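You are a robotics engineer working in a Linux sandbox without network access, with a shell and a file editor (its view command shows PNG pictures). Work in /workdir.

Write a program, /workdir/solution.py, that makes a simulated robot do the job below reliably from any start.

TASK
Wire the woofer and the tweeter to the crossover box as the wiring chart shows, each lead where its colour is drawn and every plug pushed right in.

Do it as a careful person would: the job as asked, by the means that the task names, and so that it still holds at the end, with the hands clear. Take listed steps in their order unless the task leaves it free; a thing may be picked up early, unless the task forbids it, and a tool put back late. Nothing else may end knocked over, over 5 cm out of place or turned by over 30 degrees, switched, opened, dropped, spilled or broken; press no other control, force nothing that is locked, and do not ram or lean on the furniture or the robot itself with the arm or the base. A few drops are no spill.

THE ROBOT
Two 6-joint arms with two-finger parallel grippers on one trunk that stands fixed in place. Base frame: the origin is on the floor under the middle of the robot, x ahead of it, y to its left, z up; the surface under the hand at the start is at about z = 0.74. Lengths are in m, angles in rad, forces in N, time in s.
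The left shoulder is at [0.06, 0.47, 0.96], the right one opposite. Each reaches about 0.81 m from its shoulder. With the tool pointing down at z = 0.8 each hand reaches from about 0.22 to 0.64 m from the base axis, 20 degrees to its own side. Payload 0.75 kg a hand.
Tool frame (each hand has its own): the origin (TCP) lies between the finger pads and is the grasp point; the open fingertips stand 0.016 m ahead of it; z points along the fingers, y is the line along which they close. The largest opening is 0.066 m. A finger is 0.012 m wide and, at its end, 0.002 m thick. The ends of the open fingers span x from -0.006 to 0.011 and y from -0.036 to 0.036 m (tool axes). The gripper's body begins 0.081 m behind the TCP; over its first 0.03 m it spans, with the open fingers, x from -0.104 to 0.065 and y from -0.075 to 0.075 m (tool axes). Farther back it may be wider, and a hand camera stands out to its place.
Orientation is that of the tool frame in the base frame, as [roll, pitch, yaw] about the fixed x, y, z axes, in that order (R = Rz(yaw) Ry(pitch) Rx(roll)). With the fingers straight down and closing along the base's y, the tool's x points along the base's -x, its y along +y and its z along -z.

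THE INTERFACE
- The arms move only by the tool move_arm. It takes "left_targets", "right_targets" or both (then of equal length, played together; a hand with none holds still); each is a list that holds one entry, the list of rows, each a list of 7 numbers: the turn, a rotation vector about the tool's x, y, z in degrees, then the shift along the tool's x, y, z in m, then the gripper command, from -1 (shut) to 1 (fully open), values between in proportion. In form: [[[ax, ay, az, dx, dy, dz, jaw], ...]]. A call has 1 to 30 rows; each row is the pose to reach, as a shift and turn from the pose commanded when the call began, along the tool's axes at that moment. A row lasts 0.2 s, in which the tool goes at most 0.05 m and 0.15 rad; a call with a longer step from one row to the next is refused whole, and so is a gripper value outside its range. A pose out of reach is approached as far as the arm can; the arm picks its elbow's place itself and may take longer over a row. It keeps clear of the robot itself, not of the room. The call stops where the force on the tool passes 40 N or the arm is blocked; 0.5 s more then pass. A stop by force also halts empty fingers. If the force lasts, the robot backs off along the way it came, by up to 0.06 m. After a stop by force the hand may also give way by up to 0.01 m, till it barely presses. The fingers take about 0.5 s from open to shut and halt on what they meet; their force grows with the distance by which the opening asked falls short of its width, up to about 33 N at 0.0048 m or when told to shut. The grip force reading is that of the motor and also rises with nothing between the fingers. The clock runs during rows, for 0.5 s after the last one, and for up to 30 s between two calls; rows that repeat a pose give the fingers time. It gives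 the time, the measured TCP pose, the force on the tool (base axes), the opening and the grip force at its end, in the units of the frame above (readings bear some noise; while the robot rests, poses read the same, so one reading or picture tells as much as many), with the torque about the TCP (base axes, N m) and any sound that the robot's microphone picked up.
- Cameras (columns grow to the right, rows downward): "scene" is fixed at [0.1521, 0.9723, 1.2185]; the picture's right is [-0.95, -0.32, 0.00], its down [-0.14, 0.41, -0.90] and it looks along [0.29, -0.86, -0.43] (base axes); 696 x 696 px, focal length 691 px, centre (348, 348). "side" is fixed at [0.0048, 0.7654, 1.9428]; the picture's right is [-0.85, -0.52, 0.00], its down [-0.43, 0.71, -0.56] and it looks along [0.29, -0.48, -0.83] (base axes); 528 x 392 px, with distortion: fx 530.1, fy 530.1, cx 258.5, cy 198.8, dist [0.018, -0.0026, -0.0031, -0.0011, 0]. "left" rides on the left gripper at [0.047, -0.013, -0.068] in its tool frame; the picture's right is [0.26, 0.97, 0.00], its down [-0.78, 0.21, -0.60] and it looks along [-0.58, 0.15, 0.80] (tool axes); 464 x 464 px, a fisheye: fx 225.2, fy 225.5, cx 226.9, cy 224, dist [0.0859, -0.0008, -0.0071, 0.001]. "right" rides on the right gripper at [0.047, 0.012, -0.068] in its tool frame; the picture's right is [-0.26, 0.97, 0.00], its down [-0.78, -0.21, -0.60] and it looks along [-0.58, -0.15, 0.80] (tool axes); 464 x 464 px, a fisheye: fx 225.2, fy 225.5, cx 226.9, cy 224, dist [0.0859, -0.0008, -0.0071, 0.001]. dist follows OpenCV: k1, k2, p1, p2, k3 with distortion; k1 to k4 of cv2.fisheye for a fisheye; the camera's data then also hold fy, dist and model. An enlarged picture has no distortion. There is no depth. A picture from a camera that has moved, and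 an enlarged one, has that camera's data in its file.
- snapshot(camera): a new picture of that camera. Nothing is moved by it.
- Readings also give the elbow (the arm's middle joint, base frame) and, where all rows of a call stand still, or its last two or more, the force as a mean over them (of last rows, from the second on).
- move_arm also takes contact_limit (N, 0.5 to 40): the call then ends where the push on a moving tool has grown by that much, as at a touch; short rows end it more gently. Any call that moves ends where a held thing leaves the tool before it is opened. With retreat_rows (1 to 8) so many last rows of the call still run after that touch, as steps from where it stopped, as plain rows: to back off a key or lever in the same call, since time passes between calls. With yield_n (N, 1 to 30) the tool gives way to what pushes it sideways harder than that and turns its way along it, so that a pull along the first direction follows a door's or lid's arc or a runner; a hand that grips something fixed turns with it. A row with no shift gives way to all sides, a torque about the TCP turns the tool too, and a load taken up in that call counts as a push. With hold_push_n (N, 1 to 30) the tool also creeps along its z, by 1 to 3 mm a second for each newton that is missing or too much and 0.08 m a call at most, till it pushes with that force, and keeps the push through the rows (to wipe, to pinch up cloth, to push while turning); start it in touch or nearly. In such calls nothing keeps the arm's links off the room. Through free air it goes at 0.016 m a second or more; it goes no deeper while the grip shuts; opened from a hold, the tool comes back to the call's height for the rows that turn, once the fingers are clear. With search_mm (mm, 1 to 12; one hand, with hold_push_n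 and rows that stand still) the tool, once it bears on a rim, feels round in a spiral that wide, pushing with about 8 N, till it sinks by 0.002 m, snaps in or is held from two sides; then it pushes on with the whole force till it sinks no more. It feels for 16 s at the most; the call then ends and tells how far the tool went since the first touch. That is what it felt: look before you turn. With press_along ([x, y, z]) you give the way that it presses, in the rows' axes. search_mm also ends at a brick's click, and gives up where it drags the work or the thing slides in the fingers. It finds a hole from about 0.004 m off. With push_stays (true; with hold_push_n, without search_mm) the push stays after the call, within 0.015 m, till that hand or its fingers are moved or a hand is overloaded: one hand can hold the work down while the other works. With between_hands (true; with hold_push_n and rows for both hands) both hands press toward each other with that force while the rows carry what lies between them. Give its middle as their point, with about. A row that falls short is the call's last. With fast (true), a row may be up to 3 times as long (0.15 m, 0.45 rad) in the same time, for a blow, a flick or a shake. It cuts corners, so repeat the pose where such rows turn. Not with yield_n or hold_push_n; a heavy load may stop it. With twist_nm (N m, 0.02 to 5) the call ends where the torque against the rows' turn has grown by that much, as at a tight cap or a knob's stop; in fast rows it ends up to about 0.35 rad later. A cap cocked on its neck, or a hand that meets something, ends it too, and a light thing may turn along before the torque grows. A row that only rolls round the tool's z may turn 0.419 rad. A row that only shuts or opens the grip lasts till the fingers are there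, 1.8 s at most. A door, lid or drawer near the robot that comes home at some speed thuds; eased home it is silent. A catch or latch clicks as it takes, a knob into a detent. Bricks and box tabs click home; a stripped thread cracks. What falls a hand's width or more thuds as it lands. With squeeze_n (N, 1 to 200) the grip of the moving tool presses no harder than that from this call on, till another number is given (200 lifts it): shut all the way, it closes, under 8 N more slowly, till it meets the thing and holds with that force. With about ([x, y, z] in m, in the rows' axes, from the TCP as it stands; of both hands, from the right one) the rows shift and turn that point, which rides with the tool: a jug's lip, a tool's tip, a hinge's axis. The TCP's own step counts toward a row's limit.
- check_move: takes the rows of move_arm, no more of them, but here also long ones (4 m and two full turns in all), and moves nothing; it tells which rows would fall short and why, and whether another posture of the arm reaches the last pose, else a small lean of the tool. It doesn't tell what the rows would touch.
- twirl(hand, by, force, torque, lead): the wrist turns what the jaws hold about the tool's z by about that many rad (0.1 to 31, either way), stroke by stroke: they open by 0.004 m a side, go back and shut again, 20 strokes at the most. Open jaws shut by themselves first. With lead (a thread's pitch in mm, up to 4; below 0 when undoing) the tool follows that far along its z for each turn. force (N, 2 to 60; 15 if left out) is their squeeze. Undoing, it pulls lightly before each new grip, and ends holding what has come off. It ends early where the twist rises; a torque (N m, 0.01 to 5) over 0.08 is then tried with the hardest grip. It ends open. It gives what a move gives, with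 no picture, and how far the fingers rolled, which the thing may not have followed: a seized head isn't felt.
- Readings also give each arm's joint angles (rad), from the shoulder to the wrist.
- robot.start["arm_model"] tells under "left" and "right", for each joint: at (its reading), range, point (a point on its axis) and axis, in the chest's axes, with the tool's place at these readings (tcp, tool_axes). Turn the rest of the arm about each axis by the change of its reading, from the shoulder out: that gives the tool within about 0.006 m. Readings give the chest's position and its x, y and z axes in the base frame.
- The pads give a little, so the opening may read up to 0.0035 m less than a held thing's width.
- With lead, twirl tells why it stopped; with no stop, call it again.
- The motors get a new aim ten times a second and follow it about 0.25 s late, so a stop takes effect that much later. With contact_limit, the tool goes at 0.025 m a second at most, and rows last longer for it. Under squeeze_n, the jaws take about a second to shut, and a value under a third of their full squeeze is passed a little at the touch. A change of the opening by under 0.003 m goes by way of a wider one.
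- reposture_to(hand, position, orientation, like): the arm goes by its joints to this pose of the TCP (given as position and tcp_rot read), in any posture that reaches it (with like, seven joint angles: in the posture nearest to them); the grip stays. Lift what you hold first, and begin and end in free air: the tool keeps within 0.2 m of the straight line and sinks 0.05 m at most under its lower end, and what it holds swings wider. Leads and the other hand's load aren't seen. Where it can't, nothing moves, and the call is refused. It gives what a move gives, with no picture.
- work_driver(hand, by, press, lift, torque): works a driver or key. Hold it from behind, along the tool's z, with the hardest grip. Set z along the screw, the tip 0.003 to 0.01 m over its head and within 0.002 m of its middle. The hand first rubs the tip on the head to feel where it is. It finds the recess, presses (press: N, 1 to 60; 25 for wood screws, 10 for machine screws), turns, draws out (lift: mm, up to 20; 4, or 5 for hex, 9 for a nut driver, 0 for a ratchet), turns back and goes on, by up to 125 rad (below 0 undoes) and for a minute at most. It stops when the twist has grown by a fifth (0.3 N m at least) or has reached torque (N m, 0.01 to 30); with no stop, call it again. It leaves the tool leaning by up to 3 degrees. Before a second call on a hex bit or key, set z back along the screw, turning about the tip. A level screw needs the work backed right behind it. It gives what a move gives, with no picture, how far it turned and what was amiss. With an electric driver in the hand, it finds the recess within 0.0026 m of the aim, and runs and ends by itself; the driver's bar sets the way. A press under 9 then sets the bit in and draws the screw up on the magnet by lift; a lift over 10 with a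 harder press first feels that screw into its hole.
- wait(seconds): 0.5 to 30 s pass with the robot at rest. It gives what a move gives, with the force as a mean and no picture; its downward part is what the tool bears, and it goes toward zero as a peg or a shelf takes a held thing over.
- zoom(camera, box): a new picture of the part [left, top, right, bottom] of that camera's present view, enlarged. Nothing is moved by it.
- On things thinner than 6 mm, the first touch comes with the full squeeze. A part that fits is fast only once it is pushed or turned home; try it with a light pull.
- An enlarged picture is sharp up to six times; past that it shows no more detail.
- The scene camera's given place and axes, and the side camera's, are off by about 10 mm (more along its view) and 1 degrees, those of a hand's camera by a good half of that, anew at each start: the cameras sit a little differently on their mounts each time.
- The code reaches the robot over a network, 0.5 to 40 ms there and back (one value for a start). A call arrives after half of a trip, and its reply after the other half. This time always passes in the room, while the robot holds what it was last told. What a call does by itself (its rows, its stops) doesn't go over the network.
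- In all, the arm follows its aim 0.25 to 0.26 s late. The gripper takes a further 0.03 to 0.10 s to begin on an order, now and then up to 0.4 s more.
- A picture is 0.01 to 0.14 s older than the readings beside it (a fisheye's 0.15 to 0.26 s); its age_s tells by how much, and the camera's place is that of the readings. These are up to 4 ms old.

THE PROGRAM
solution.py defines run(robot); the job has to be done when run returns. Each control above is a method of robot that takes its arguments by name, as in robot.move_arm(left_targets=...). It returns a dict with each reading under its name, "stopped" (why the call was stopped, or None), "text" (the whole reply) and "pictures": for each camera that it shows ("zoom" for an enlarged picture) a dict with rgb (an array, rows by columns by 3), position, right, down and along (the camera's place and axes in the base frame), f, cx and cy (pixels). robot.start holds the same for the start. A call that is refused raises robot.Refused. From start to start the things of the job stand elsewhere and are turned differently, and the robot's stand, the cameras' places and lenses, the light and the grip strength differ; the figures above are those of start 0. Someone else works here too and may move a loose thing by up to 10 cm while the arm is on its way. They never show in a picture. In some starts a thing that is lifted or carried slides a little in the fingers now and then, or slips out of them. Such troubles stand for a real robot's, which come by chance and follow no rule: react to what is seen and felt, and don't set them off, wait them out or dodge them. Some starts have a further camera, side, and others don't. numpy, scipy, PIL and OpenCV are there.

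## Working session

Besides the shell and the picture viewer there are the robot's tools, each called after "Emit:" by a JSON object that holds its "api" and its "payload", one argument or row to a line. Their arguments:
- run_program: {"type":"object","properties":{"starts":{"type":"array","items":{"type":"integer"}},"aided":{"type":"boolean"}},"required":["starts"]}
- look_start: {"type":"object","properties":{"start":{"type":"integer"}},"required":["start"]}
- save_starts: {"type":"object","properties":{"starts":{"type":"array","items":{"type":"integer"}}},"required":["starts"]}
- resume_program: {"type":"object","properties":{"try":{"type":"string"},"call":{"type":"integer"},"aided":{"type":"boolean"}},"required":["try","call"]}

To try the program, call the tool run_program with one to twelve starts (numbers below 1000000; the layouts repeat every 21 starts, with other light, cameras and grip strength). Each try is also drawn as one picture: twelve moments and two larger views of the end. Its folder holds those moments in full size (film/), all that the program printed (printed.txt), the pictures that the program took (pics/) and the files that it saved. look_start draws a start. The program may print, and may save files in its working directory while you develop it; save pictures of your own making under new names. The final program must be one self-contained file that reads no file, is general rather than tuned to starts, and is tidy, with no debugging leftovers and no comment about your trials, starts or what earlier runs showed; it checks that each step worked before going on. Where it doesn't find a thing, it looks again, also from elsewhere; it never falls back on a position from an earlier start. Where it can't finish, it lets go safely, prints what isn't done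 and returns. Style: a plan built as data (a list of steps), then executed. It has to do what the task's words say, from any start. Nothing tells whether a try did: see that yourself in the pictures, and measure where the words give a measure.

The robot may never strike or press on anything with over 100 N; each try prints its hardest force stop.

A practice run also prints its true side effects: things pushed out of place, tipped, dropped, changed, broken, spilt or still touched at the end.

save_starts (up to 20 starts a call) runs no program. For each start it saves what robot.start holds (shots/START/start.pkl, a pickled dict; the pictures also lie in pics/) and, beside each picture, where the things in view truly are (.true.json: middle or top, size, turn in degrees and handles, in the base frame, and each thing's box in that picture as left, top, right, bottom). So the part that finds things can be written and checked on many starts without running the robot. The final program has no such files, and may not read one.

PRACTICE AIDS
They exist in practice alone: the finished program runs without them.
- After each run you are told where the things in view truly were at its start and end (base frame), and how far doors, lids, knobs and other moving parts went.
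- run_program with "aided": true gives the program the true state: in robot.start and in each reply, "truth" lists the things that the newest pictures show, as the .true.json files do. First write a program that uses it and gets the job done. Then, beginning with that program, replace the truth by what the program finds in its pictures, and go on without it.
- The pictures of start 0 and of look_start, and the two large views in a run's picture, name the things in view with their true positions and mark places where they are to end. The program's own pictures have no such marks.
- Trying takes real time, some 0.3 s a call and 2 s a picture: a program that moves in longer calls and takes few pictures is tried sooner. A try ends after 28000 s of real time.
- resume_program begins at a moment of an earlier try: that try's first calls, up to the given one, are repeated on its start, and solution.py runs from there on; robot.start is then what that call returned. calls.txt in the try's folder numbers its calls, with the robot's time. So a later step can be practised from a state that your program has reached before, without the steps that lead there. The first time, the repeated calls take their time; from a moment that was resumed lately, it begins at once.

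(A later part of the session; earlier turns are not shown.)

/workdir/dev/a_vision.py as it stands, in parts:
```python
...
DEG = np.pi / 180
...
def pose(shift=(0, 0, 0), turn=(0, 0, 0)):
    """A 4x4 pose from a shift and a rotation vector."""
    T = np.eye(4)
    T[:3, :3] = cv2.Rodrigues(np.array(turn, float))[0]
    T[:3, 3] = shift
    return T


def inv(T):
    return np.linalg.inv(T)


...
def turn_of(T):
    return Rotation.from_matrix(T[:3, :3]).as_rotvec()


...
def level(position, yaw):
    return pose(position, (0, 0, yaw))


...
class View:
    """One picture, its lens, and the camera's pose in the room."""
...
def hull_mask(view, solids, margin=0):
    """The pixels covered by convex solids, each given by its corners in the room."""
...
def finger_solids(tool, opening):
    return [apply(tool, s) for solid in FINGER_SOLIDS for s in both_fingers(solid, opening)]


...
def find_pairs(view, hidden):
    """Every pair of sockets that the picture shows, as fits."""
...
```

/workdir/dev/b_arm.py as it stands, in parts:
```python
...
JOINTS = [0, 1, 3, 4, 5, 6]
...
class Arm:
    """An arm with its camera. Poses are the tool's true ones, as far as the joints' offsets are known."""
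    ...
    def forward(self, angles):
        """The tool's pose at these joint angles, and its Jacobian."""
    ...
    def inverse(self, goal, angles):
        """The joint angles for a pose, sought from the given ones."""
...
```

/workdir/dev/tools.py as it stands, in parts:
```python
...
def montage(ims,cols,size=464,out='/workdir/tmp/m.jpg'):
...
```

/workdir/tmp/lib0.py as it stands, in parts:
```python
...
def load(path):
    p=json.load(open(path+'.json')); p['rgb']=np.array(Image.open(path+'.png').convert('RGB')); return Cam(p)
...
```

```bash
cd /workdir/dev; cat >> tools.py <<'E'
def loadlog(run):
    L=pickle.load(open(f'/workdir/runs/{run}/log.pkl','rb'))
    return L
def pic_of(e):
    p=dict(e['pic']); p['rgb']=cv2.imdecode(p['rgb'],1); return p
def ns(*parts):
    g={'note':lambda *a,**k:None}
    for p in parts: exec(compile(open('/workdir/dev/'+p).read(),p,'exec'),g)
    return g
E
cat ../runs/006_start1/printed.txt | head; python3 - <<'E'
from tools import *
np.set_printoptions(precision=1)
L=loadlog('006_start16')
n=0
for e in L:
    if e['kind']=='go':
        p=np.array([-.03,0,.02,1])
        print(e['side'][0],'tip',((e['tool']@p-e['goal']@p)*1000)[:3],'jerr',(e['read']-e['want'])*1000,'h',e['heading'].astype(int),'lag',e['lag']*1000,'fr',e['friction']*1000); n+=1
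        if n>62: break
    if e['kind']=='look': print('look')
E
```

```text
l tip [-3.6 -3.2 -1. ] jerr [ -0.6 -10.   10.1  23.4  -1.5  -7.9] h [-1 -1  1  1 -1 -1] lag [ -3.4  -4.   -1.1 -14.4  -5.5  -1.1] fr [ 4. 14.  9.  9.  7.  9.]
r tip [-1.5 -0.7 -0.7] jerr [-18.3 -10.   11.   24.7  -9.5 -30.6] h [-1 -1  1  1 -1 -1] lag [ 14.3  -4.   -2.  -15.7   2.5  21.6] fr [ 4. 14.  9.  9.  7.  9.]
l tip [-0.5  1.5  0.7] jerr [ 0.5 -4.   1.5 -8.1  2.   6.8] h [-1  1  1 -1 -1  1] lag [ -3.8  28.1  -2.6 -24.3  -7.5  10.1] fr [ 4. 14.  9.  9.  7.  9.]
look
look
l tip [ 5.1 -2.4  3. ] jerr [  0.7  12.  -21.  -13.2   9.1   1.4] h [ 1  1 -1 -1  1  1] lag [  3.4  16.1   0.3 -11.2  -2.6   8.7] fr [ 4. 14.  9.  9.  7.  9.]
look
look
l tip [-0.9 -1.3 -4.3] jerr [ 4.2 10.8 -1.5 -3.9 -1.3  8.9] h [ 1  1 -1 -1  1  1] lag [-0.8  5.2  1.9 -7.2 -1.2 -0.3] fr [ 4. 14.  9.  9.  7.  9.]
look
look
l tip [2.1 0.  2. ] jerr [ -7.3  -3.1  -1.   19.1  -3.5 -23.2] h [-1  1 -1  1 -1 -1] lag [ -1.4   8.3   2.9  -8.3 -11.8   4.9] fr [ 4. 14.  9.  9.  7.  9.]
look
l tip [-0.2  1.6 -0.2] jerr [  0.9  -5.5  13.9 -13.9  -8.7  -1.4] h [-1  1 -1 -1 -1 -1] lag [ -2.4  13.8 -11.  -12.4  -3.    6.3] fr [ 4. 14.  9.  9.  7.  9.]
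l tip [-2.2  0.5 -0.9] jerr [ 0.9  1.  -4.3 11.6 12.6 14.2] h [-1  1 -1  1  1  1] lag [-3.3 12.8 -6.7 -6.  -1.6 10.2] fr [ 4.  14.   9.   3.2  1.   1.9]
l tip [-0.8  2.1 -1.7] jerr [-0.8  1.5 -1.1  1.3 10.9  1.6] h [-1 -1  1 -1 -1 -1] lag [ -2.5 -16.7  12.4 -13.7 -14.5   4.7] fr [ 4.  14.8  9.6  3.9  6.5  2.7]
l tip [-0.7 -1.2 -0.8] jerr [ 2.3  1.3  1.9 -3.1 -6.4  0.9] h [ 1 -1  1 -1 -1 -1] lag [  3.2 -17.9  10.5 -10.7  -8.1   3.8] fr [ 2.8 14.8  9.6  3.9  6.5  2.7]
l tip [ 0.1 -1.4  1. ] jerr [ 1.7  0.9 -4.1 -2.3  0.2  3.8] h [-1 -1 -1  1  1 -1] lag [ -4.2 -18.9  -4.5  -0.7   4.7   0. ] fr [ 3.7 14.8  7.5  5.   6.4  2.7]
l tip [-0.6  1.3 -0.9] jerr [-0.9  0.3 -0.3  3.7  7.2 -1.4] h [-1 -1  1  1  1 -1] lag [ -3.3 -19.2  10.8  -4.4  -2.5   1.4] fr [ 3.7 14.8  7.7  5.   6.4  2.7]
l tip [ 0.6 -1.2  0.6] jerr [-0.2  0.1 -0.1  1.2 -6.8 -0.2] h [ 1 -1  1 -1 -1  1] lag [  4.3 -19.3  10.9 -15.5  -8.5   7.2] fr [ 3.8 14.8  7.7  5.6  3.   2.9]
look
l tip [ -1.9   2.  -10.5] jerr [  3.   14.1   8.7 -13.6 -10.4  10.2] h [ 1 -1  1 -1  1  1] lag [  1.3 -33.3   2.2  -1.9   7.9  -3. ] fr [ 3.8 14.8  7.7  5.6  3.   2.9]
l tip [ 0.9 -0.7  1.3] jerr [ -2.6   3.5 -14.3  13.1  13.3  -6. ] h [-1 -1 -1  1  1 -1] lag [ -3.7 -36.8   1.2  -3.8  -5.5  -2.8] fr [ 2.5 14.8  1.   1.   3.   1. ]
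l tip [ 1.6 -1.8  3.8] jerr [-0.9 -1.6 -8.1  2.7  1.9 -4.5] h [ 1 -1  1 -1 -1  1] lag [  2.2 -35.2  11.2  -8.6 -13.4   3.7] fr [ 3.  14.8  5.   2.4  4.   3.2]
l tip [-1.1 -0.7 -0.5] jerr [ 2.8 -1.2  5.7 -4.9 -7.2  4.7] h [ 1  1  1 -1 -1  1] lag [-0.5 -4.5  5.5 -3.6 -6.2 -1. ] fr [ 3.  15.4  5.   2.4  4.   3.2]
l tip [-0.3 -0.1  1.1] jerr [ -2.3  -2.   -2.2  12.9   4.8 -11.7] h [-1  1 -1  1  1 -1] lag [ -4.2  -2.5  -2.4 -11.8  -3.    4.2] fr [ 1.8 15.4  4.   1.   1.6  1. ]
l tip [ 1.7 -0.   2.1] jerr [-2.1 -1.3 -3.7 -0.5  1.4 -3.4] h [ 1  1  1 -1 -1  1] lag [  1.5  -1.1   9.2 -13.3  -7.6   9.5] fr [ 2.9 15.4  5.8  1.   2.3  2.7]
l tip [-0.8  0.9 -1. ] jerr [  2.3  -1.8   8.1 -10.9  -5.4  11.6] h [ 1  1  1  1 -1  1] lag [-0.8  0.6  1.1 -0.4 -2.2 -2. ] fr [ 2.9 15.4  5.8  6.5  2.3  2.7]
look
l tip [ 0.8 -2.2  8.5] jerr [  1.2  -8.4 -10.6   0.5   9.9  -1.7] h [ 1  1 -1  1  1 -1] lag [-2.   9.   0.1 -0.9 -7.5 -5.6] fr [ 2.9 15.4  5.8  6.5  2.3  2.7]
l tip [ 0.7  0.9 -1.3] jerr [ -2.8  -2.9  12.    1.7 -15.5   2.6] h [-1  1  1  1 -1  1] lag [-5.  11.9 -0.3 -2.6  3.4 -2.9] fr [ 1.5 15.4  1.   6.5  1.   1.4]
l tip [ 1.4  3.4 -3.3] jerr [-3.4  1.8  7.3 -7.6 -2.3 -3.3] h [ 1  1 -1 -1  1 -1] lag [ 1.4 10.1 -9.6 -7.9  7.7 -2.3] fr [ 3.2 15.4  4.7  2.7  2.2  1. ]
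l tip [0.3 0.3 0.3] jerr [-0.2  0.9 -3.4 -1.6  5.5 -4.6] h [ 1 -1 -1  1  1  1] lag [  1.6 -21.5  -6.2  -1.    2.2   4.3] fr [ 3.2 15.8  4.7  3.5  2.2  3.3]
l tip [-0.9 -0.3  0. ] jerr [ 0.7  0.9 -3.8  4.6  6.3  2. ] h [ 1 -1  1  1 -1  1] lag [  0.9 -22.5   7.   -5.6  -8.4   2.3] fr [ 3.2 15.8  6.6  3.5  5.3  3.3]
l tip [2.4 1.3 0.8] jerr [ -4.8   0.9  -4.8   2.4   4.4 -11.7] h [-1 -1  1 -1 -1 -1] lag [ -0.7 -23.4  11.8 -14.9 -12.8   7.4] fr [ 1.  15.8  6.6  4.6  5.3  1. ]
l tip [2.1 0.5 1.6] jerr [-2.4  0.7 -5.7 -3.3  4.  -6.8] h [ 1 -1  1 -1 -1  1] lag [  3.7 -24.1  17.5 -11.6 -16.7  16.2] fr [ 2.2 15.8  6.6  4.6  5.3  4.4]
look
l tip [-2.5 -1.6 -3. ] jerr [ 3.6  4.7 -0.   5.3 -2.7  5. ] h [-1  1  1  1 -1 -1] lag [ -4.3   2.8  17.5  -7.6 -14.    2.4] fr [ 2.2 15.8  6.6  4.6  5.3  4.4]
l tip [-0.2  2.1 -3.8] jerr [-0.7  4.2  3.4 -4.6 -0.5  4.8] h [-1 -1  1 -1  1 -1] lag [ -3.6 -33.   14.1 -12.3  -2.9  -2.4] fr [ 2.2 17.9  6.6  2.3  5.6  4.4]
l tip [1.  0.1 1. ] jerr [-0.6  2.2 -8.5 -1.6  8.8  0.4] h [-1 -1 -1  1  1 -1] lag [ -3.1 -35.2   9.5  -6.1 -11.8  -2.9] fr [ 2.2 17.9  2.3  3.1  5.6  4.4]
l tip [ 0.3 -1.  -2.4] jerr [ -0.    2.6   6.9  -1.4 -18.4  -2.4] h [ 1 -1  1  1 -1 -1] lag [  1.3 -37.8   7.2  -4.6  -4.5  -0.5] fr [ 2.2 17.9  1.   3.1  1.   4.4]
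l tip [-1.2  0.8 -3.3] jerr [-0.4  1.5  7.2  3.9 -6.2 -0.3] h [ 1 -1 -1  1  1  1] lag [  1.7 -39.3  -2.   -8.5   3.7   8.6] fr [ 2.2 17.9  4.6  3.1  4.1  4.6]
l tip [ 0.   0.3 -0.6] jerr [-0.1  0.2  1.8 -1.2 -1.9  1.6] h [ 1 -1 -1 -1  1  1] lag [  1.8 -39.5  -3.8 -13.5   5.5   7.1] fr [ 2.2 17.9  4.6  2.5  4.1  4.6]
l tip [0.  0.3 0.6] jerr [-0.1 -1.8  1.5 -0.8  0.4  0.9] h [ 1 -1 -1  1  1 -1] lag [  1.9 -37.7  -5.3  -7.7   5.1  -3. ] fr [ 2.2 17.9  4.6  2.9  4.1  5. ]
look
l tip [ 1.3 -0.8  5.3] jerr [ 0.8 -6.  -4.2 -6.7  3.   3. ] h [ 1 -1  1 -1  1  1] lag [  1.2 -31.7   8.1  -6.8   2.1   4.1] fr [ 2.2 17.9  4.6  2.9  4.1  5. ]
l tip [-2.2 -1.6  2.5] jerr [ 4.7 -9.9  8.9  0.  -6.6  5.6] h [-1  1 -1 -1 -1 -1] lag [ -7.9  14.1  -9.9  -6.8   0.5 -11.6] fr [ 2.2 17.9  4.6  2.9  4.1  5. ]
look
l tip [ 0.7  0.3 -0.6] jerr [-2.1  2.8 -4.2  5.1  3.1 -7.9] h [-1  1 -1 -1 -1 -1] lag [ -5.8  11.3  -5.8 -11.8  -2.5  -3.7] fr [ 2.2 17.9  4.6  2.9  4.1  5. ]
l tip [ 0.7 -0.1 -1. ] jerr [ -3.3   2.6  -2.    8.6  -3.3 -10.5] h [ 1 -1  1 -1 -1  1] lag [  1.8 -27.1   5.4 -20.4   0.7  16.9] fr [ 3.8 19.2  5.6  2.9  4.1 10.3]
l tip [ 0.7  1.1 -1.2] jerr [-2.2  2.9 -0.3 -2.3 -1.5  1. ] h [ 1 -1  1 -1  1  1] lag [  4.  -30.    5.6 -18.1  10.3  15.9] fr [ 3.8 19.2  5.6  2.9  4.8 10.3]
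l tip [-1.3  0.  -1.2] jerr [ 2.   1.5  1.  -0.7  3.  -5. ] h [ 1 -1  1  1  1 -1] lag [  2.  -31.5   4.6 -11.7   7.4   0.3] fr [ 3.8 19.2  5.6  3.2  4.8  7.8]
l tip [1.2 0.8 0.4] jerr [-1.8 -0.3  0.5 -4.5 -3.7 16.7] h [-1 -1 -1  1 -1  1] lag [ -3.9 -31.3  -7.   -7.1   1.5  -0.8] fr [ 2.9 19.2  5.8  3.2  2.9  1. ]
l tip [ 0.9 -1.4  2.2] jerr [ 0.6 -4.4  1.8 -3.1 -7.   4. ] h [ 1 -1 -1  1  1 -1] lag [  1.4 -26.9  -8.8  -4.   14.4  -6.8] fr [ 2.6 19.2  5.8  3.2  6.4  3. ]
l tip [-0.4 -0.1  1.3] jerr [ 1.  -2.5 -2.1  3.8  7.  -2.7] h [-1  1 -1  1  1 -1] lag [-4.9 14.1 -6.7 -7.8  7.3 -4.1] fr [ 3.1 20.5  5.8  3.2  6.4  3. ]
look
l tip [ 0.6 -1.  -0.9] jerr [  1.7   7.  -10.3   1.4   9.4  -1.7] h [ 1 -1  1  1  1  1] lag [ -0.3 -33.9  15.1  -9.2  -2.    3.6] fr [ 3.1 20.5  5.8  3.2  6.4  3. ]
l tip [ 0.9 -0.5  0.7] jerr [-0.7 -1.1  1.3 -3.6 -6.5  0.8] h [-1 -1  1 -1 -1  1] lag [ -5.9 -32.8  13.8 -12.   -8.5   2.8] fr [ 2.8 20.5  5.8  1.4  3.2  3. ]
l tip [-0.3 -1.5 -0.4] jerr [ -0.5   0.2   0.4   8.2  -5.3 -15. ] h [ 1  1 -1  1  1 -1] lag [  0.2   8.    1.8 -17.4   3.2  11.9] fr [ 3.  20.4  6.   1.   5.9  1. ]
l tip [-0.  -0.  -0.2] jerr [ 0.   0.5 -0.   0.2 -0.7  3.4] h [ 1  1 -1 -1  1  1] lag [  0.2   7.5   1.8 -19.6   3.9  10.5] fr [ 3.  20.4  6.   1.1  5.9  1. ]
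look
l tip [0.8 2.6 0.2] jerr [-3.5 -2.2  4.  -5.5 -0.2  2.7] h [ 1  1 -1  1  1 -1] lag [  3.6   9.7  -2.2 -11.9   4.2   5.7] fr [ 3.  20.4  6.   1.1  5.9  1. ]
l tip [-0.5  0.7 -0.1] jerr [ 1.7 -0.7  2.6 -7.1  1.4  3.9] h [ 1  1 -1  1  1 -1] lag [ 2.  10.4 -4.8 -4.9  2.8  1.8] fr [ 3.  20.4  6.   1.1  5.9  1. ]
l tip [ 0.4 -1.2 -0. ] jerr [-1.1  0.3 -0.6  5.8 -5.7 -5.8] h [-1  1 -1  1 -1 -1] lag [ -3.   10.   -4.2 -10.7  -3.2   7.6] fr [ 2.5 20.4  6.   1.1  3.   1. ]
l tip [-2.1  2.3 -2.9] jerr [-0.4 -0.3 10.2 -0.6 -3.2  3.9] h [ 1  1  1 -1  1  1] lag [  2.4  10.3  -2.4 -12.3   6.    5.8] fr [ 2.7 20.4  1.   1.   4.6  1. ]
l tip [-1.3  1.3 -1.3] jerr [ 1.5  0.3  3.8 -4.7  3.4  0.6] h [ 1  1 -1 -1  1 -1] lag [ 0.9 10.  -8.2 -7.6  2.6  3.1] fr [ 2.7 20.4  2.9  1.   4.6  1.3]
l tip [ 0.5 -1.3  0.1] jerr [ 1.5  1.3 -1.3 -3.  -4.3  5.2] h [-1  1 -1  1 -1 -1] lag [-6.1  8.7 -6.9 -2.6 -2.3 -2. ] fr [ 3.5 20.4  2.9  2.5  2.4  1.3]
l tip [ 1.2 -1.   1.6] jerr [-1.4 -1.1 -3.6  4.  -1.6 -2.1] h [-1 -1  1  1  1 -1] lag [ -4.6 -31.    2.5  -6.6   4.2   0. ] fr [ 3.5 19.8  4.7  2.5  3.2  1.3]
look
l tip [ 0.9 -1.1  1.7] jerr [  0.1   0.8 -10.3   8.8  10.7  -3.8] h [-1  1 -1 -1 -1  1] lag [ -4.7   7.9   3.4 -20.4 -12.9   6.5] fr [ 3.5 19.8  4.7  2.5  3.2  1.3]
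l tip [ 0.1 -0.5 -1. ] jerr [ -0.9   0.5   4.8  -1.8 -11.4  -3.4] h [-1 -1  1 -1 -1  1] lag [ -3.8 -32.2   7.9 -18.6  -1.6   9.9] fr [ 3.5 20.   2.3  2.5  3.2  1.3]
l tip [-2.4  1.  -0.5] jerr [ 3.  -2.3  4.9 -1.7  5.7  3.3] h [ 1 -1 -1  1  1  1] lag [  0.1 -30.   -1.5 -11.8  -0.8   6.6] fr [ 2.  20.   4.7  3.4  1.   1.3]
l tip [-1.8 -0.4 -0.4] jerr [ 2.8 -1.7  3.9  1.6 -0.8  4.3] h [-1  1 -1  1 -1 -1] lag [ -6.6  11.8  -5.4 -13.4  -2.   -0.3] fr [ 3.4 20.9  4.7  3.4  1.   3.4]
l tip [-0.1 -0.5  0.5] jerr [ 2.1 -1.8  3.9 -9.6 -5.   4. ] h [-1  1 -1 -1  1 -1] lag [ -8.7  13.5  -9.3 -10.6   5.   -4.3] fr [ 3.4 20.9  4.7  1.   3.5  3.4]
l tip [ 1.  -0.   0.1] jerr [-1.2  2.8 -6.8  3.4  6.3 -3.3] h [-1  1 -1  1  1 -1] lag [ -7.5  10.8  -2.5 -12.   -1.3  -1. ] fr [ 3.4 20.9  4.7  1.   3.5  3.4]
l tip [ 1.1 -0.8  0.6] jerr [-1.3 -0.8  1.3 -1.5 -8.7 -1.5] h [ 1 -1  1 -1 -1  1] lag [  0.6 -30.2   5.5 -12.5   0.4   7.4] fr [ 4.  20.5  4.   1.   1.   4.2]
look
l tip [2.5 0.6 2.9] jerr [-4.6 -3.5 -4.  -0.8  1.2 -2.3] h [ 1 -1  1  1  1  1] lag [  5.2 -26.7   9.5  -9.8   1.2   9.7] fr [ 4.  20.5  4.   1.   1.   4.2]
l tip [-3.2  0.7  1. ] jerr [ -3.8 -20.1  14.2   5.7  -4.8  -5.6] h [-1 -1  1  1  1 -1] lag [  0.9  -6.6  -4.6 -15.4   6.1   6.9] fr [ 4.  20.5  4.   1.   1.   4.2]
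```

```bash
cd /workdir/dev; cat > t6.py <<'E'
from tools import *
g=ns('a_vision.py','b_arm.py'); globals().update(g)
np.set_printoptions(precision=2)
D={}
for i in (1,8,16):
    L=loadlog(f'006_start{i}')
    class R: start=L[0]['start']
    th={t['name']:t for e in L if e['kind']=='look' for t in e['truth']}
    pairs=[level([*th[n]['centre'][:2],.779],(th[n]['yaw']+90)*DEG)@pose((-.075,dy,0)) for n,dy in(('woofer test box',0),('crossover box',.065),('crossover box',-.065),('tweeter test box',0))]
    for h in('left','right'):
        a=Arm(R,h); obs=[]; dd=[]; hist=[]
        for e in L[1:]:
            if e['side']!=h: continue
            if e['kind']=='send':
                qj=np.array(e['reply'][h+'_joint angles'])[JOINTS]; dd.append(e['read']-qj); hist.append(qj); qc=a.inverse(e['command'],qj)
            if e['kind']=='look':
                v=View(pic_of(e),e['tool']@e['mount']); hid=hull_mask(v,finger_solids(e['tool'],e['opening']),1)
                for f in find_pairs(v,hid):
                    j=np.argmin([np.linalg.norm(p[:3,3]-f.pose[:3,3]) for p in pairs])
                    obs.append(dict(j=j,rel=inv(e['tool'])@f.pose,cov=f.covariance,qj=qj,qp=e['read'],qc=qc,n=len(hist)-1,dist=np.linalg.norm(f.pose[:3,3]-v.place[:3,3]),zoom=v.fisheye is None))
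        print(i,h,'pose-vs-joint mrad mean',np.mean(dd,0)*1000,'std',np.std(dd,0)*1000,'diffstd',np.diff(dd,axis=0).std(0)*1000,len(obs))
        D[i,h]=dict(obs=obs,pairs=pairs,start=R.start,hist=np.array(hist))
pickle.dump(D,open('../tmp/sysid2.pkl','wb'))
E
python3 t6.py
cat > t7.py <<'E'
from tools import *
g=ns('a_vision.py','b_arm.py'); globals().update(g)
D=pickle.load(open('../tmp/sysid2.pkl','rb'))
def links(qs,b):
    x=qs[0].copy(); out=[x]
    for q in qs[1:]:
        x=np.clip(x,q-b,q+b); out.append(x)
    return np.array(out)
for (i,h),d in D.items():
  class R: start=d['start']
  a=Arm(R,h)
  obs=[o for o in d['obs'] if o['dist']<0.2]
  js=sorted({o['j'] for o in obs})
  for mode in ('qp','qj','play','lag'):
    def res(p,show=False):
        r=[]; Q=links(d['hist'],np.abs(p[6:12]))
        for o in obs:
            q=Q[o['n']] if mode=='play' else o['qj']+p[6:12]*100*(o['qc']-o['qj']) if mode=='lag' else o[mode]
            T=a.forward(q+p[:6])[0]; k=js.index(o['j']); P=d['pairs'][o['j']]@pose(p[12+6*k:15+6*k],p[15+6*k:18+6*k])
            E=inv(P)@T@o['rel']
            r.append(np.r_[E[:3,3]/.0005,turn_of(E)/(np.array([.15,.5,.3])*DEG)])
        if show: return np.array(r)
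        return np.r_[np.ravel(r),p[:6]/.05,(p[6:12]-.001)/.01,p[12:]/np.tile([.004]*3+[.5*DEG]*3,len(js))]
    s=least_squares(res,np.r_[np.zeros(6),np.full(6,.001),np.zeros(6*len(js))],x_scale=.01)
    r=res(s.x,True)*[.5,.5,.5,.15,.5,.3]
    print(i,h,mode,len(obs),'delta',(s.x[:6]*1000).round(),'b',(s.x[6:12]*1000).round(1),'rms',r.std(0))
  print('    ',(s.x[12:].reshape(-1,6)*([1000]*3+[1/DEG]*3)).round(1).tolist())
E
python3 t7.py
```

```text
1 left pose-vs-joint mrad mean [ 0.01  0.05  0.68 -0.24 -0.86  0.44] std [0.66 0.67 0.97 1.31 1.31 1.36] diffstd [0.87 0.92 1.28 1.94 1.71 1.99] 22
1 right pose-vs-joint mrad mean [ 0.1   0.83 -0.36 -0.22 -0.58  0.5 ] std [0.77 0.74 0.87 1.83 1.05 2.01] diffstd [0.83 1.01 1.17 2.42 1.45 2.76] 19
8 left pose-vs-joint mrad mean [-0.22  0.2  -0.16 -0.26  0.26 -0.05] std [0.7  0.69 0.88 2.33 1.21 2.82] diffstd [1.01 0.76 1.13 2.93 1.52 3.62] 18
8 right pose-vs-joint mrad mean [-0.41  0.22 -0.28  0.34 -0.22 -0.45] std [0.57 0.91 0.97 0.99 1.1  1.15] diffstd [0.7  1.17 1.41 1.46 1.52 1.44] 6
16 left pose-vs-joint mrad mean [ 0.14 -0.2   0.09 -0.2  -0.18  0.02] std [0.69 0.72 1.19 1.11 1.44 1.34] diffstd [0.81 0.96 1.49 1.49 1.95 1.66] 13
16 right pose-vs-joint mrad mean [-0.13  0.42 -0.04  0.39 -0.17 -0.35] std [0.63 0.79 0.95 1.64 1.1  1.96] diffstd [0.8  1.02 1.31 2.38 1.67 2.69] 12
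1 left qp 10 delta [  5.   6.  -5. -28.  11.  -9.] b [1. 1. 1. 1. 1. 1.] rms [0.15 0.07 0.16 0.04 0.08 0.06]
1 left qj 10 delta [  5.   9.  -6. -30.   7.  -8.] b [1. 1. 1. 1. 1. 1.] rms [0.11 0.2  0.29 0.04 0.06 0.06]
1 left play 10 delta [  3.   7.  -3. -27.   6. -12.] b [0.1 0.1 0.2 0.  0.4 0.1] rms [0.12 0.17 0.27 0.03 0.05 0.07]
1 left lag 10 delta [  5.  10.  -6. -33.   6.  -5.] b [ 1.   0.  -0.1  1.8  0.3  2.2] rms [0.1  0.17 0.28 0.04 0.05 0.05]
     [[0.1, 0.6, -0.3, -0.1, 0.2, 0.1], [-0.0, -0.7, 0.5, -0.2, 0.1, -0.0]]
1 right qp 10 delta [-14.  -3.   7.  50. -13.  -9.] b [1. 1. 1. 1. 1. 1.] rms [0.14 0.08 0.15 0.04 0.09 0.04]
1 right qj 10 delta [-14.  -7.  14.  55. -17. -12.] b [1. 1. 1. 1. 1. 1.] rms [0.31 0.33 0.27 0.06 0.13 0.08]
1 right play 10 delta [-12.  -8.  16.  42. -17.  -1.] b [ 1.  -0.1  0.7  1.   1.5  0.8] rms [0.3  0.4  0.22 0.09 0.14 0.08]
1 right lag 10 delta [-16.  -5.  12.  56. -17. -14.] b [ 0.1 -0.1 -1.4  0.8  1.1 -0.2] rms [0.27 0.27 0.21 0.05 0.12 0.07]
     [[0.2, 0.6, -1.2, 0.0, -0.2, 0.0], [-0.8, 0.8, -0.4, 0.1, -0.2, -0.2]]
8 left qp 11 delta [ 13.  -6.  15. -22. -40.  -1.] b [1. 1. 1. 1. 1. 1.] rms [0.13 0.14 0.16 0.05 0.05 0.06]
8 left qj 11 delta [ 13.  -4.  15. -23. -42.   2.] b [1. 1. 1. 1. 1. 1.] rms [0.23 0.21 0.22 0.05 0.08 0.09]
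8 left play 11 delta [ 13.  -5.  13. -23. -40.   4.] b [ 0.3 -0.   1.1  0.7  2.8  0.1] rms [0.18 0.17 0.21 0.08 0.09 0.09]
8 left lag 11 delta [ 13.  -6.  15. -21. -39.  -0.] b [-0.9  0.1  0.9 -0.5 -1.1 -1.5] rms [0.2  0.19 0.16 0.05 0.07 0.08]
     [[1.9, 0.4, 0.3, -0.1, 0.0, -0.1], [0.6, -0.5, 0.1, -0.1, 0.2, -0.1], [-0.2, 1.6, 0.6, -0.0, 0.1, -0.0]]
8 right qp 5 delta [ 12.   4.  -1. -14. -22. -28.] b [1. 1. 1. 1. 1. 1.] rms [0.07 0.17 0.13 0.06 0.04 0.02]
8 right qj 5 delta [  9.   1.   3.  -7. -25. -34.] b [1. 1. 1. 1. 1. 1.] rms [0.18 0.31 0.31 0.07 0.05 0.02]
8 right play 5 delta [ 11.   2.   2.  -5. -22. -32.] b [ 1.3  0.2  0.   0.  -0.2 -1.7] rms [0.27 0.52 0.32 0.04 0.05 0.07]
8 right lag 5 delta [ 11.   4.   1. -10. -23. -30.] b [ 1.2  0.1  1.4 -0.8  3.4 -0.9] rms [0.16 0.2  0.14 0.04 0.06 0.06]
     [[1.3, 0.8, -1.0, 0.2, 0.1, 0.0]]
16 left qp 10 delta [ 17.   7. -11. -47.  12.  30.] b [1. 1. 1. 1. 1. 1.] rms [0.14 0.13 0.14 0.07 0.06 0.06]
16 left qj 10 delta [ 18.  14. -19. -52.  11.  35.] b [1. 1. 1. 1. 1. 1.] rms [0.24 0.31 0.33 0.07 0.04 0.07]
16 left play 10 delta [ 18.  15. -21. -51.  13.  33.] b [ 0.   0.1 -0.  -0.8 -0.1  1.3] rms [0.24 0.27 0.31 0.07 0.04 0.06]
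16 left lag 10 delta [ 17.  14. -19. -48.  11.  30.] b [ 2.  -0.2 -0.5  1.3  0.   0.8] rms [0.17 0.15 0.26 0.07 0.04 0.07]
     [[1.5, -0.3, 0.3, 0.1, -0.1, 0.3], [0.3, -0.3, -0.8, 0.1, -0.2, -0.4]]
16 right qp 10 delta [-15.   4. -14.  43.  31.  -5.] b [1. 1. 1. 1. 1. 1.] rms [0.14 0.1  0.17 0.14 0.12 0.09]
16 right qj 10 delta [-16.  10. -21.  48.  34. -10.] b [1. 1. 1. 1. 1. 1.] rms [0.24 0.16 0.47 0.11 0.14 0.09]
16 right play 10 delta [-14.   8. -16.  43.  29.  -4.] b [ 0.2  0.4  0.2 -0.   0.   0.2] rms [0.22 0.16 0.44 0.11 0.14 0.08]
16 right lag 10 delta [-16.   9. -22.  52.  36. -14.] b [ 1.3  0.2  0.6 -0.6 -0.4 -0.4] rms [0.21 0.14 0.45 0.12 0.14 0.08]
     [[0.0, 0.5, -1.3, 0.1, -0.1, -0.0], [-0.5, 2.8, -1.1, 0.0, -0.1, -0.2], [0.4, -0.2, 0.1, -0.1, -0.2, -0.1]]
```

```bash
cd /workdir/dev; cat >> tools.py <<'E'
def plot(series,xl,yl,title='',size=300,lines=False):
    im=np.full((size,size,3),255,np.uint8)
    f=lambda x,y:(int((x-xl[0])/(xl[1]-xl[0])*size),int(size-(y-yl[0])/(yl[1]-yl[0])*size))
    cv2.line(im,f(0,yl[0]),f(0,yl[1]),(180,)*3); cv2.line(im,f(xl[0],0),f(xl[1],0),(180,)*3); cv2.rectangle(im,(0,0),(size-1,size-1),(0,0,0))
    cols=[(255,0,0),(0,0,255),(0,160,0),(200,120,0),(160,0,160),(0,160,160)]
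    for k,(X,Y) in enumerate(series):
        P=[f(np.clip(x,*xl),np.clip(y,*yl)) for x,y in zip(X,Y)]
        for p in P: cv2.circle(im,p,2,cols[k%6],-1)
        if lines: cv2.polylines(im,[np.array(P)],False,cols[k%6])
    cv2.putText(im,title,(3,12),0,.4,(0,0,0)); return im
E
cat > t8.py <<'E'
from tools import *
g=ns('a_vision.py','b_arm.py'); globals().update(g)
ims=[]
for i,h in ((1,'left'),(1,'right'),(8,'left'),(16,'left')):
    L=loadlog(f'006_start{i}')
    class R: start=L[0]['start']
    a=Arm(R,h); S=[e for e in L[1:] if e['side']==h and e['kind']=='send']
    q=np.array([e['read'] for e in S]); c=np.array([a.inverse(e['command'],e['read']) for e in S]); n=np.array([e['n'] for e in S])[1:]
    dq=np.diff(q,axis=0)*1000; lag=(c-q)[1:]*1000
    big=np.abs(dq).max(1)<30
    for j in range(6): ims.append(plot([(dq[big,j],lag[big,j]),(dq[~big,j],lag[~big,j])],(-30,30),(-45,45),f'{i} {h} j{j} lag(+-45) vs dq(+-30)'))
    if i==16:
        for e in S[8:12]: print(e['reply']['text'])
        for k in range(8,26): print(n[k],(np.diff(c,axis=0)[k]*1000).round(1),dq[k].round(1))
montage(ims,6,300)
E
python3 t8.py
```

```text
t: 19.9
left_position: [0.4593, -0.0051, 0.7891]
left_tcp_rot: [-2.862, 0.34, -3.051]
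left_wrist_force: [3.2, -5.1, -0.1]
left_torque: [0.09, 0.08, 0.02]
left_grip_width: 0.0661
left_finger_force: 0.0
left_joint angles: [0.911, 0.888, 0.0, 1.141, -0.188, 0.7, 1.072]
left_elbow: [0.2269, 0.2588, 1.1022]
right_position: [0.3178, -0.4216, 0.9686]
right_tcp_rot: [3.124, 0.267, 3.14]
right_wrist_force: [2.5, 0.8, 0.4]
right_torque: [-0.05, 0.06, -0.02]
right_grip_width: 0.0659
right_finger_force: 0.0
right_joint angles: [0.216, -0.442, 0.0, 2.337, -0.047, 0.984, 0.234]
right_elbow: [-0.0127, -0.4855, 1.2551]
left joints allow a turn about the tool's z of: [4.014, -1.92]
chest position: [-0.0, 0.0, 0.96]
chest axes: [[1.0, 0.0, 0.0], [0.0, 1.0, 0.0], [0.0, 0.0, 1.0]]
t: 20.8
left_position: [0.4601, -0.0054, 0.7909]
left_tcp_rot: [-2.861, 0.339, -3.046]
left_wrist_force: [-2.1, 2.2, -0.7]
left_torque: [-0.06, -0.09, 0.0]
left_grip_width: 0.0661
left_finger_force: 0.1
left_joint angles: [0.909, 0.888, 0.0, 1.134, -0.185, 0.709, 1.072]
left_elbow: [0.2279, 0.2565, 1.1028]
right_position: [0.3178, -0.4216, 0.9686]
right_tcp_rot: [3.124, 0.267, 3.14]
right_wrist_force: [1.4, 0.1, 0.5]
right_torque: [-0.02, -0.01, 0.01]
right_grip_width: 0.0659
right_finger_force: 0.1
right_joint angles: [0.216, -0.442, 0.0, 2.337, -0.047, 0.984, 0.234]
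right_elbow: [-0.0127, -0.4855, 1.2551]
left joints allow a turn about the tool's z of: [4.014, -1.92]
chest position: [-0.0, 0.0, 0.96]
chest axes: [[1.0, 0.0, 0.0], [0.0, 1.0, 0.0], [0.0, 0.0, 1.0]]
t: 21.7
left_position: [0.4594, -0.0028, 0.7893]
left_tcp_rot: [-2.869, 0.331, -3.047]
left_wrist_force: [2.8, -4.8, -0.9]
left_torque: [-0.07, -0.05, -0.01]
left_grip_width: 0.0661
left_finger_force: 0.1
left_joint angles: [0.908, 0.888, 0.0, 1.138, -0.183, 0.716, 1.07]
left_elbow: [0.2279, 0.2565, 1.1028]
right_position: [0.3178, -0.4216, 0.9686]
right_tcp_rot: [3.124, 0.267, 3.14]
right_wrist_force: [2.0, 1.4, -1.0]
right_torque: [-0.02, 0.02, -0.03]
right_grip_width: 0.0659
right_finger_force: 0.1
right_joint angles: [0.215, -0.442, 0.0, 2.337, -0.047, 0.984, 0.234]
right_elbow: [-0.0127, -0.4855, 1.2551]
left joints allow a turn about the tool's z of: [4.014, -1.92]
chest position: [-0.0, 0.0, 0.96]
chest axes: [[1.0, 0.0, 0.0], [0.0, 1.0, 0.0], [0.0, 0.0, 1.0]]
t: 22.7
left_position: [0.4606, -0.0051, 0.7905]
left_tcp_rot: [-2.857, 0.339, -3.046]
left_wrist_force: [2.3, -2.8, 0.2]
left_torque: [0.11, 0.12, 0.02]
left_grip_width: 0.0661
left_finger_force: 0.1
left_joint angles: [0.908, 0.888, 0.0, 1.14, -0.183, 0.702, 1.07]
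left_elbow: [0.2279, 0.2565, 1.1028]
right_position: [0.3178, -0.4216, 0.9686]
right_tcp_rot: [3.124, 0.267, 3.14]
right_wrist_force: [2.4, 0.6, -0.4]
right_torque: [-0.04, 0.02, 0.0]
right_grip_width: 0.0659
right_finger_force: 0.1
right_joint angles: [0.215, -0.443, 0.0, 2.337, -0.047, 0.984, 0.234]
right_elbow: [-0.0127, -0.4855, 1.2551]
left joints allow a turn about the tool's z of: [4.014, -1.92]
chest position: [-0.0, 0.0, 0.96]
chest axes: [[1.0, 0.0, 0.0], [0.0, 1.0, 0.0], [0.0, 0.0, 1.0]]
2 [ -8.   -1.3 -21.1  10.8  19.4  -0.9] [-0.6 -0.3 -6.   0.8  6.6  2.9]
2 [-1.7 -0.9 19.2  2.3 -0.2 -3.8] [-2.6 -0.6  3.8  5.9  7.  -5.2]
2 [  8.3  -0.3   0.3 -13.7 -19.9   6.9] [  0.7  -0.3   0.2  -2.5 -13.9   1.2]
1 [ 0.  0. -0.  0.  0. -0.] [ 2.   0.2  0.5 -2.2 -1.7  0.3]
6 [  24.5 -107.7  101.   -13.9   23.5   31.1] [ 25.5 -93.8 109.3 -25.3   8.9  41. ]
5 [-10.7 -14.1 -24.1  24.8  10.4 -16. ] [ -5.6 -10.6 -23.1  26.7  23.7 -16.2]
2 [  7.6  -3.5  16.3 -15.1 -19.3   8. ] [  1.7  -5.1   6.3 -10.3 -11.4   1.5]
3 [ 0.9 31.1  8.1 -2.7 -1.9  4.5] [ 3.7  0.4 13.8 -7.7 -9.1  9.2]
2 [ -8.7   1.2 -15.8   9.7  15.1 -11.2] [ -5.   -0.8  -7.9  17.9  12.  -16.4]
2 [  5.9   2.   10.1 -14.9  -7.9  13.7] [  0.2   0.6  -1.5 -13.5  -3.4   8.3]
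2 [ 2.1  1.3  3.7  2.5 -1.4  3.4] [  4.4  -0.4  11.8 -10.4  -6.8  14.9]
1 [-0.  0. -0.  0. -0. -0.] [ 0.  -0.3  0.6  0.5 -0.5 -1.3]
5 [  -0.7   36.9 -159.6   30.3  113.2  -42.9] [   0.6   28.8 -159.2   30.3  119.   -38. ]
4 [ -7.    8.4  22.2  -0.5 -14.5   7. ] [ -4.    5.5  22.6   1.1 -25.4   4.3]
2 [  5.7   2.9 -14.  -14.6  17.5  -5.3] [-0.7  4.7 -4.7 -9.3 13.2 -5.9]
3 [  3.4 -32.5  -7.3  12.9   2.3   5.3] [  3.2  -0.9 -10.7   6.    7.8  -1.3]
2 [ 0.2 -0.9 12.7  1.6 -9.8  4.6] [ 0.9  0.1 -0.4  6.2  0.8  6.7]
2 [ -7.1  -0.9   3.8 -11.5  -6.3  -8.7] [ -5.5  -0.1  -1.   -2.3  -1.9 -13.7]
```

View /workdir/tmp/m.jpg

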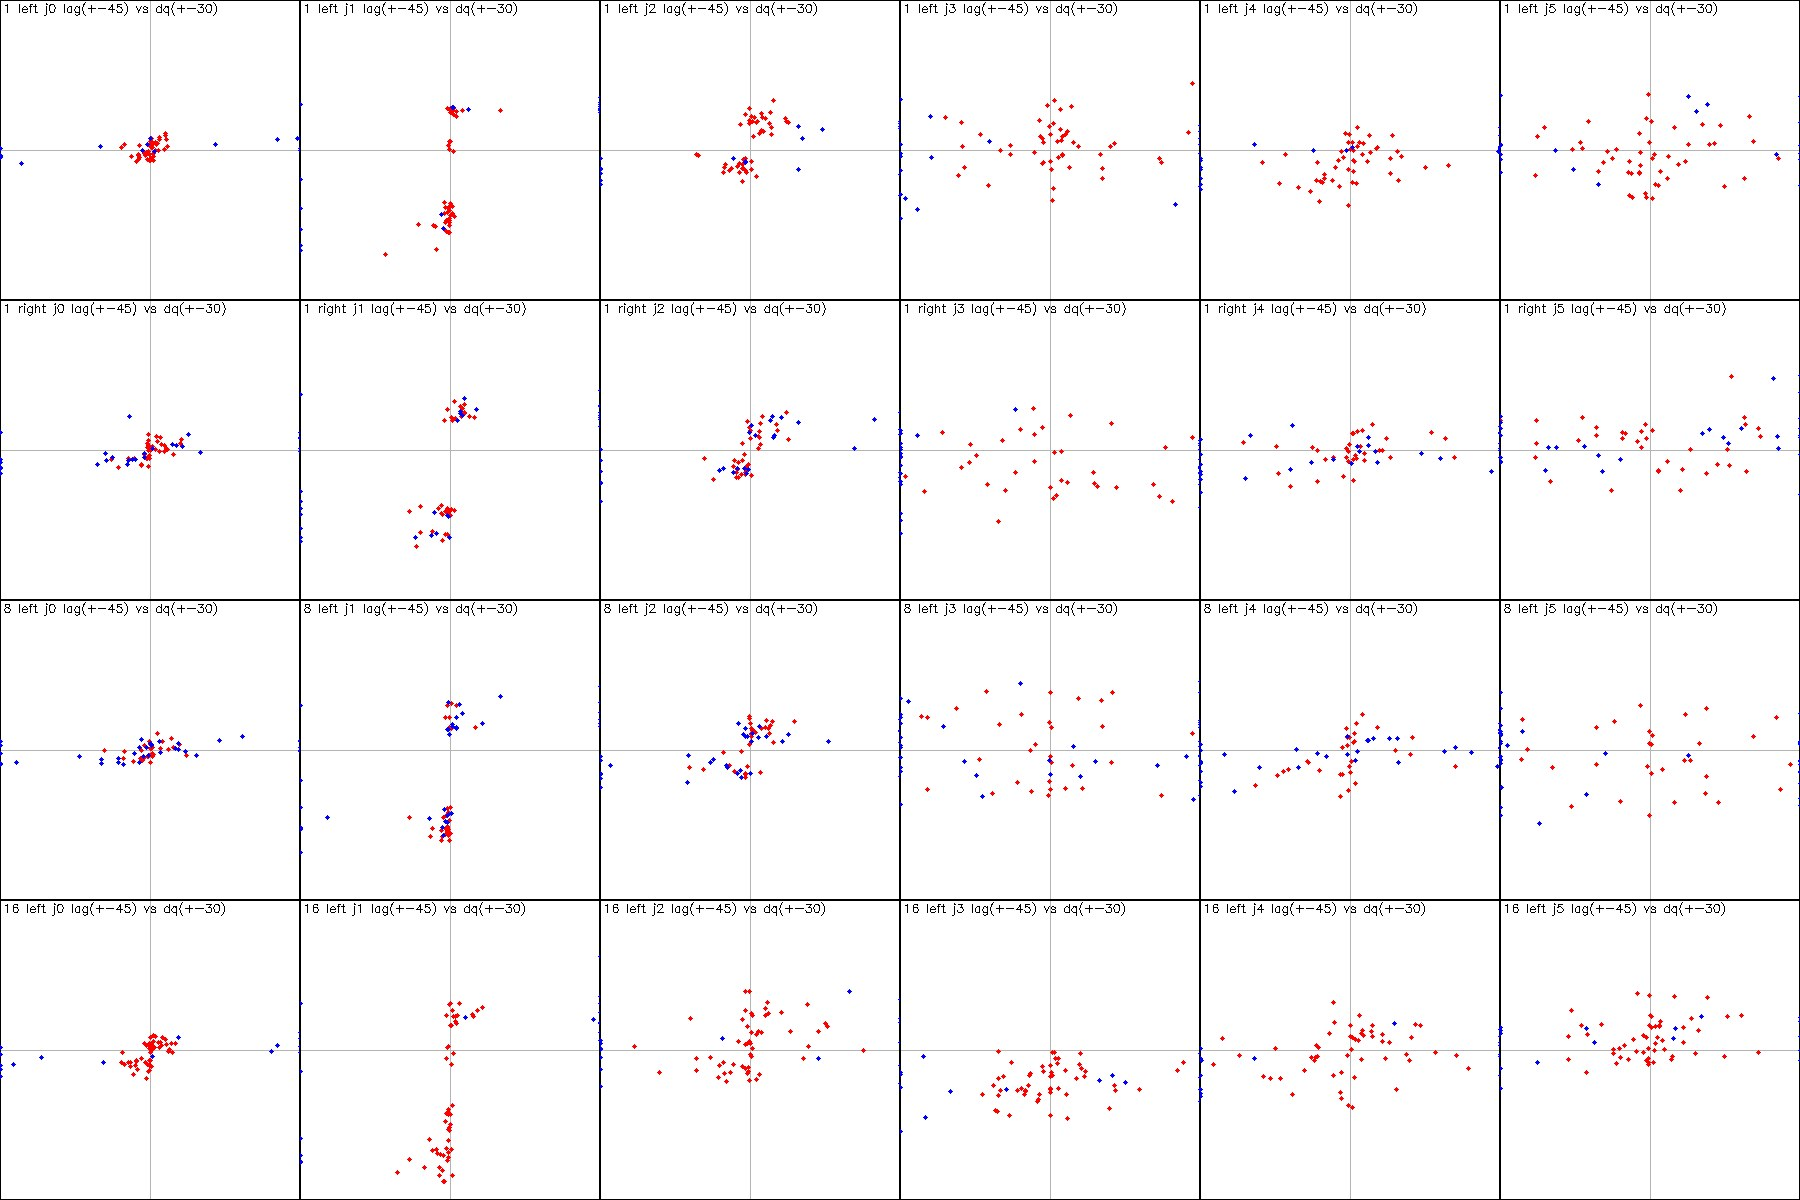

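```bash
cd /workdir/dev; cat > t9.py <<'E'
from tools import *
g=ns('a_vision.py','b_arm.py'); globals().update(g)
ims=[]
for i,h in ((1,'left'),(16,'left')):
    L=loadlog(f'006_start{i}')
    class R: start=L[0]['start']
    a=Arm(R,h); S=[e for e in L[1:] if e['side']==h and e['kind']=='send']
    q=np.array([e['read'] for e in S]); c=np.array([a.inverse(e['command'],e['read']) for e in S]); n=np.array([e['n'] for e in S])[1:]
    tau=np.array([a.forward(e['read'])[1].T@np.r_[e['reply'][h+'_wrist_force'],e['reply'][h+'_torque']] for e in S])[1:]
    dq=np.diff(q,axis=0)*1000; lag=(c-q)[1:]*1000
    lim=[3,6,4,.5,.5,.3]
    for j in range(6): ims.append(plot([(dq[:,j],-tau[:,j])],(-30,30),(-lim[j],lim[j]),f'{i} {h} j{j} tau(+-{lim[j]}) vs dq(+-30)'))
    for j in range(6): ims.append(plot([(lag[:,j],-tau[:,j])],(-45,45),(-lim[j],lim[j]),f'{i} {h} j{j} tau vs lag(+-45)'))
    # implied command error
    K=[]
    for j in range(6): K.append(np.polyfit(-tau[:,j],lag[:,j],1))
    K=np.array(K); print(K.T)
    res=lag-(-tau*K[:,0]+K[:,1])
    cart=np.array([a.forward(qq)[1]@r for qq,r in zip(q[1:],res)]); print('cart std',cart.std(0)); print(np.corrcoef(cart[1:].T,cart[:-1].T)[:6,6:].diagonal())
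montage(ims,6,300)
E
python3 t9.py
```

```text
[[ -0.84  13.36   5.22  28.36   1.25 -31.31]
 [  0.27  -2.06   2.23   1.13  -3.21  -0.85]]
cart std [ 1.7   1.91  6.5  11.24 10.25  4.11]
[0.22 0.31 0.3  0.44 0.29 0.02]
[[  0.94  16.53   4.37  12.23  -0.32 -14.85]
 [ -0.96  -5.38   2.65  -9.38  -1.35   3.28]]
cart std [ 1.87  2.65  9.19 13.46 11.88  3.33]
[-0.    0.2   0.22  0.33  0.22  0.08]
```

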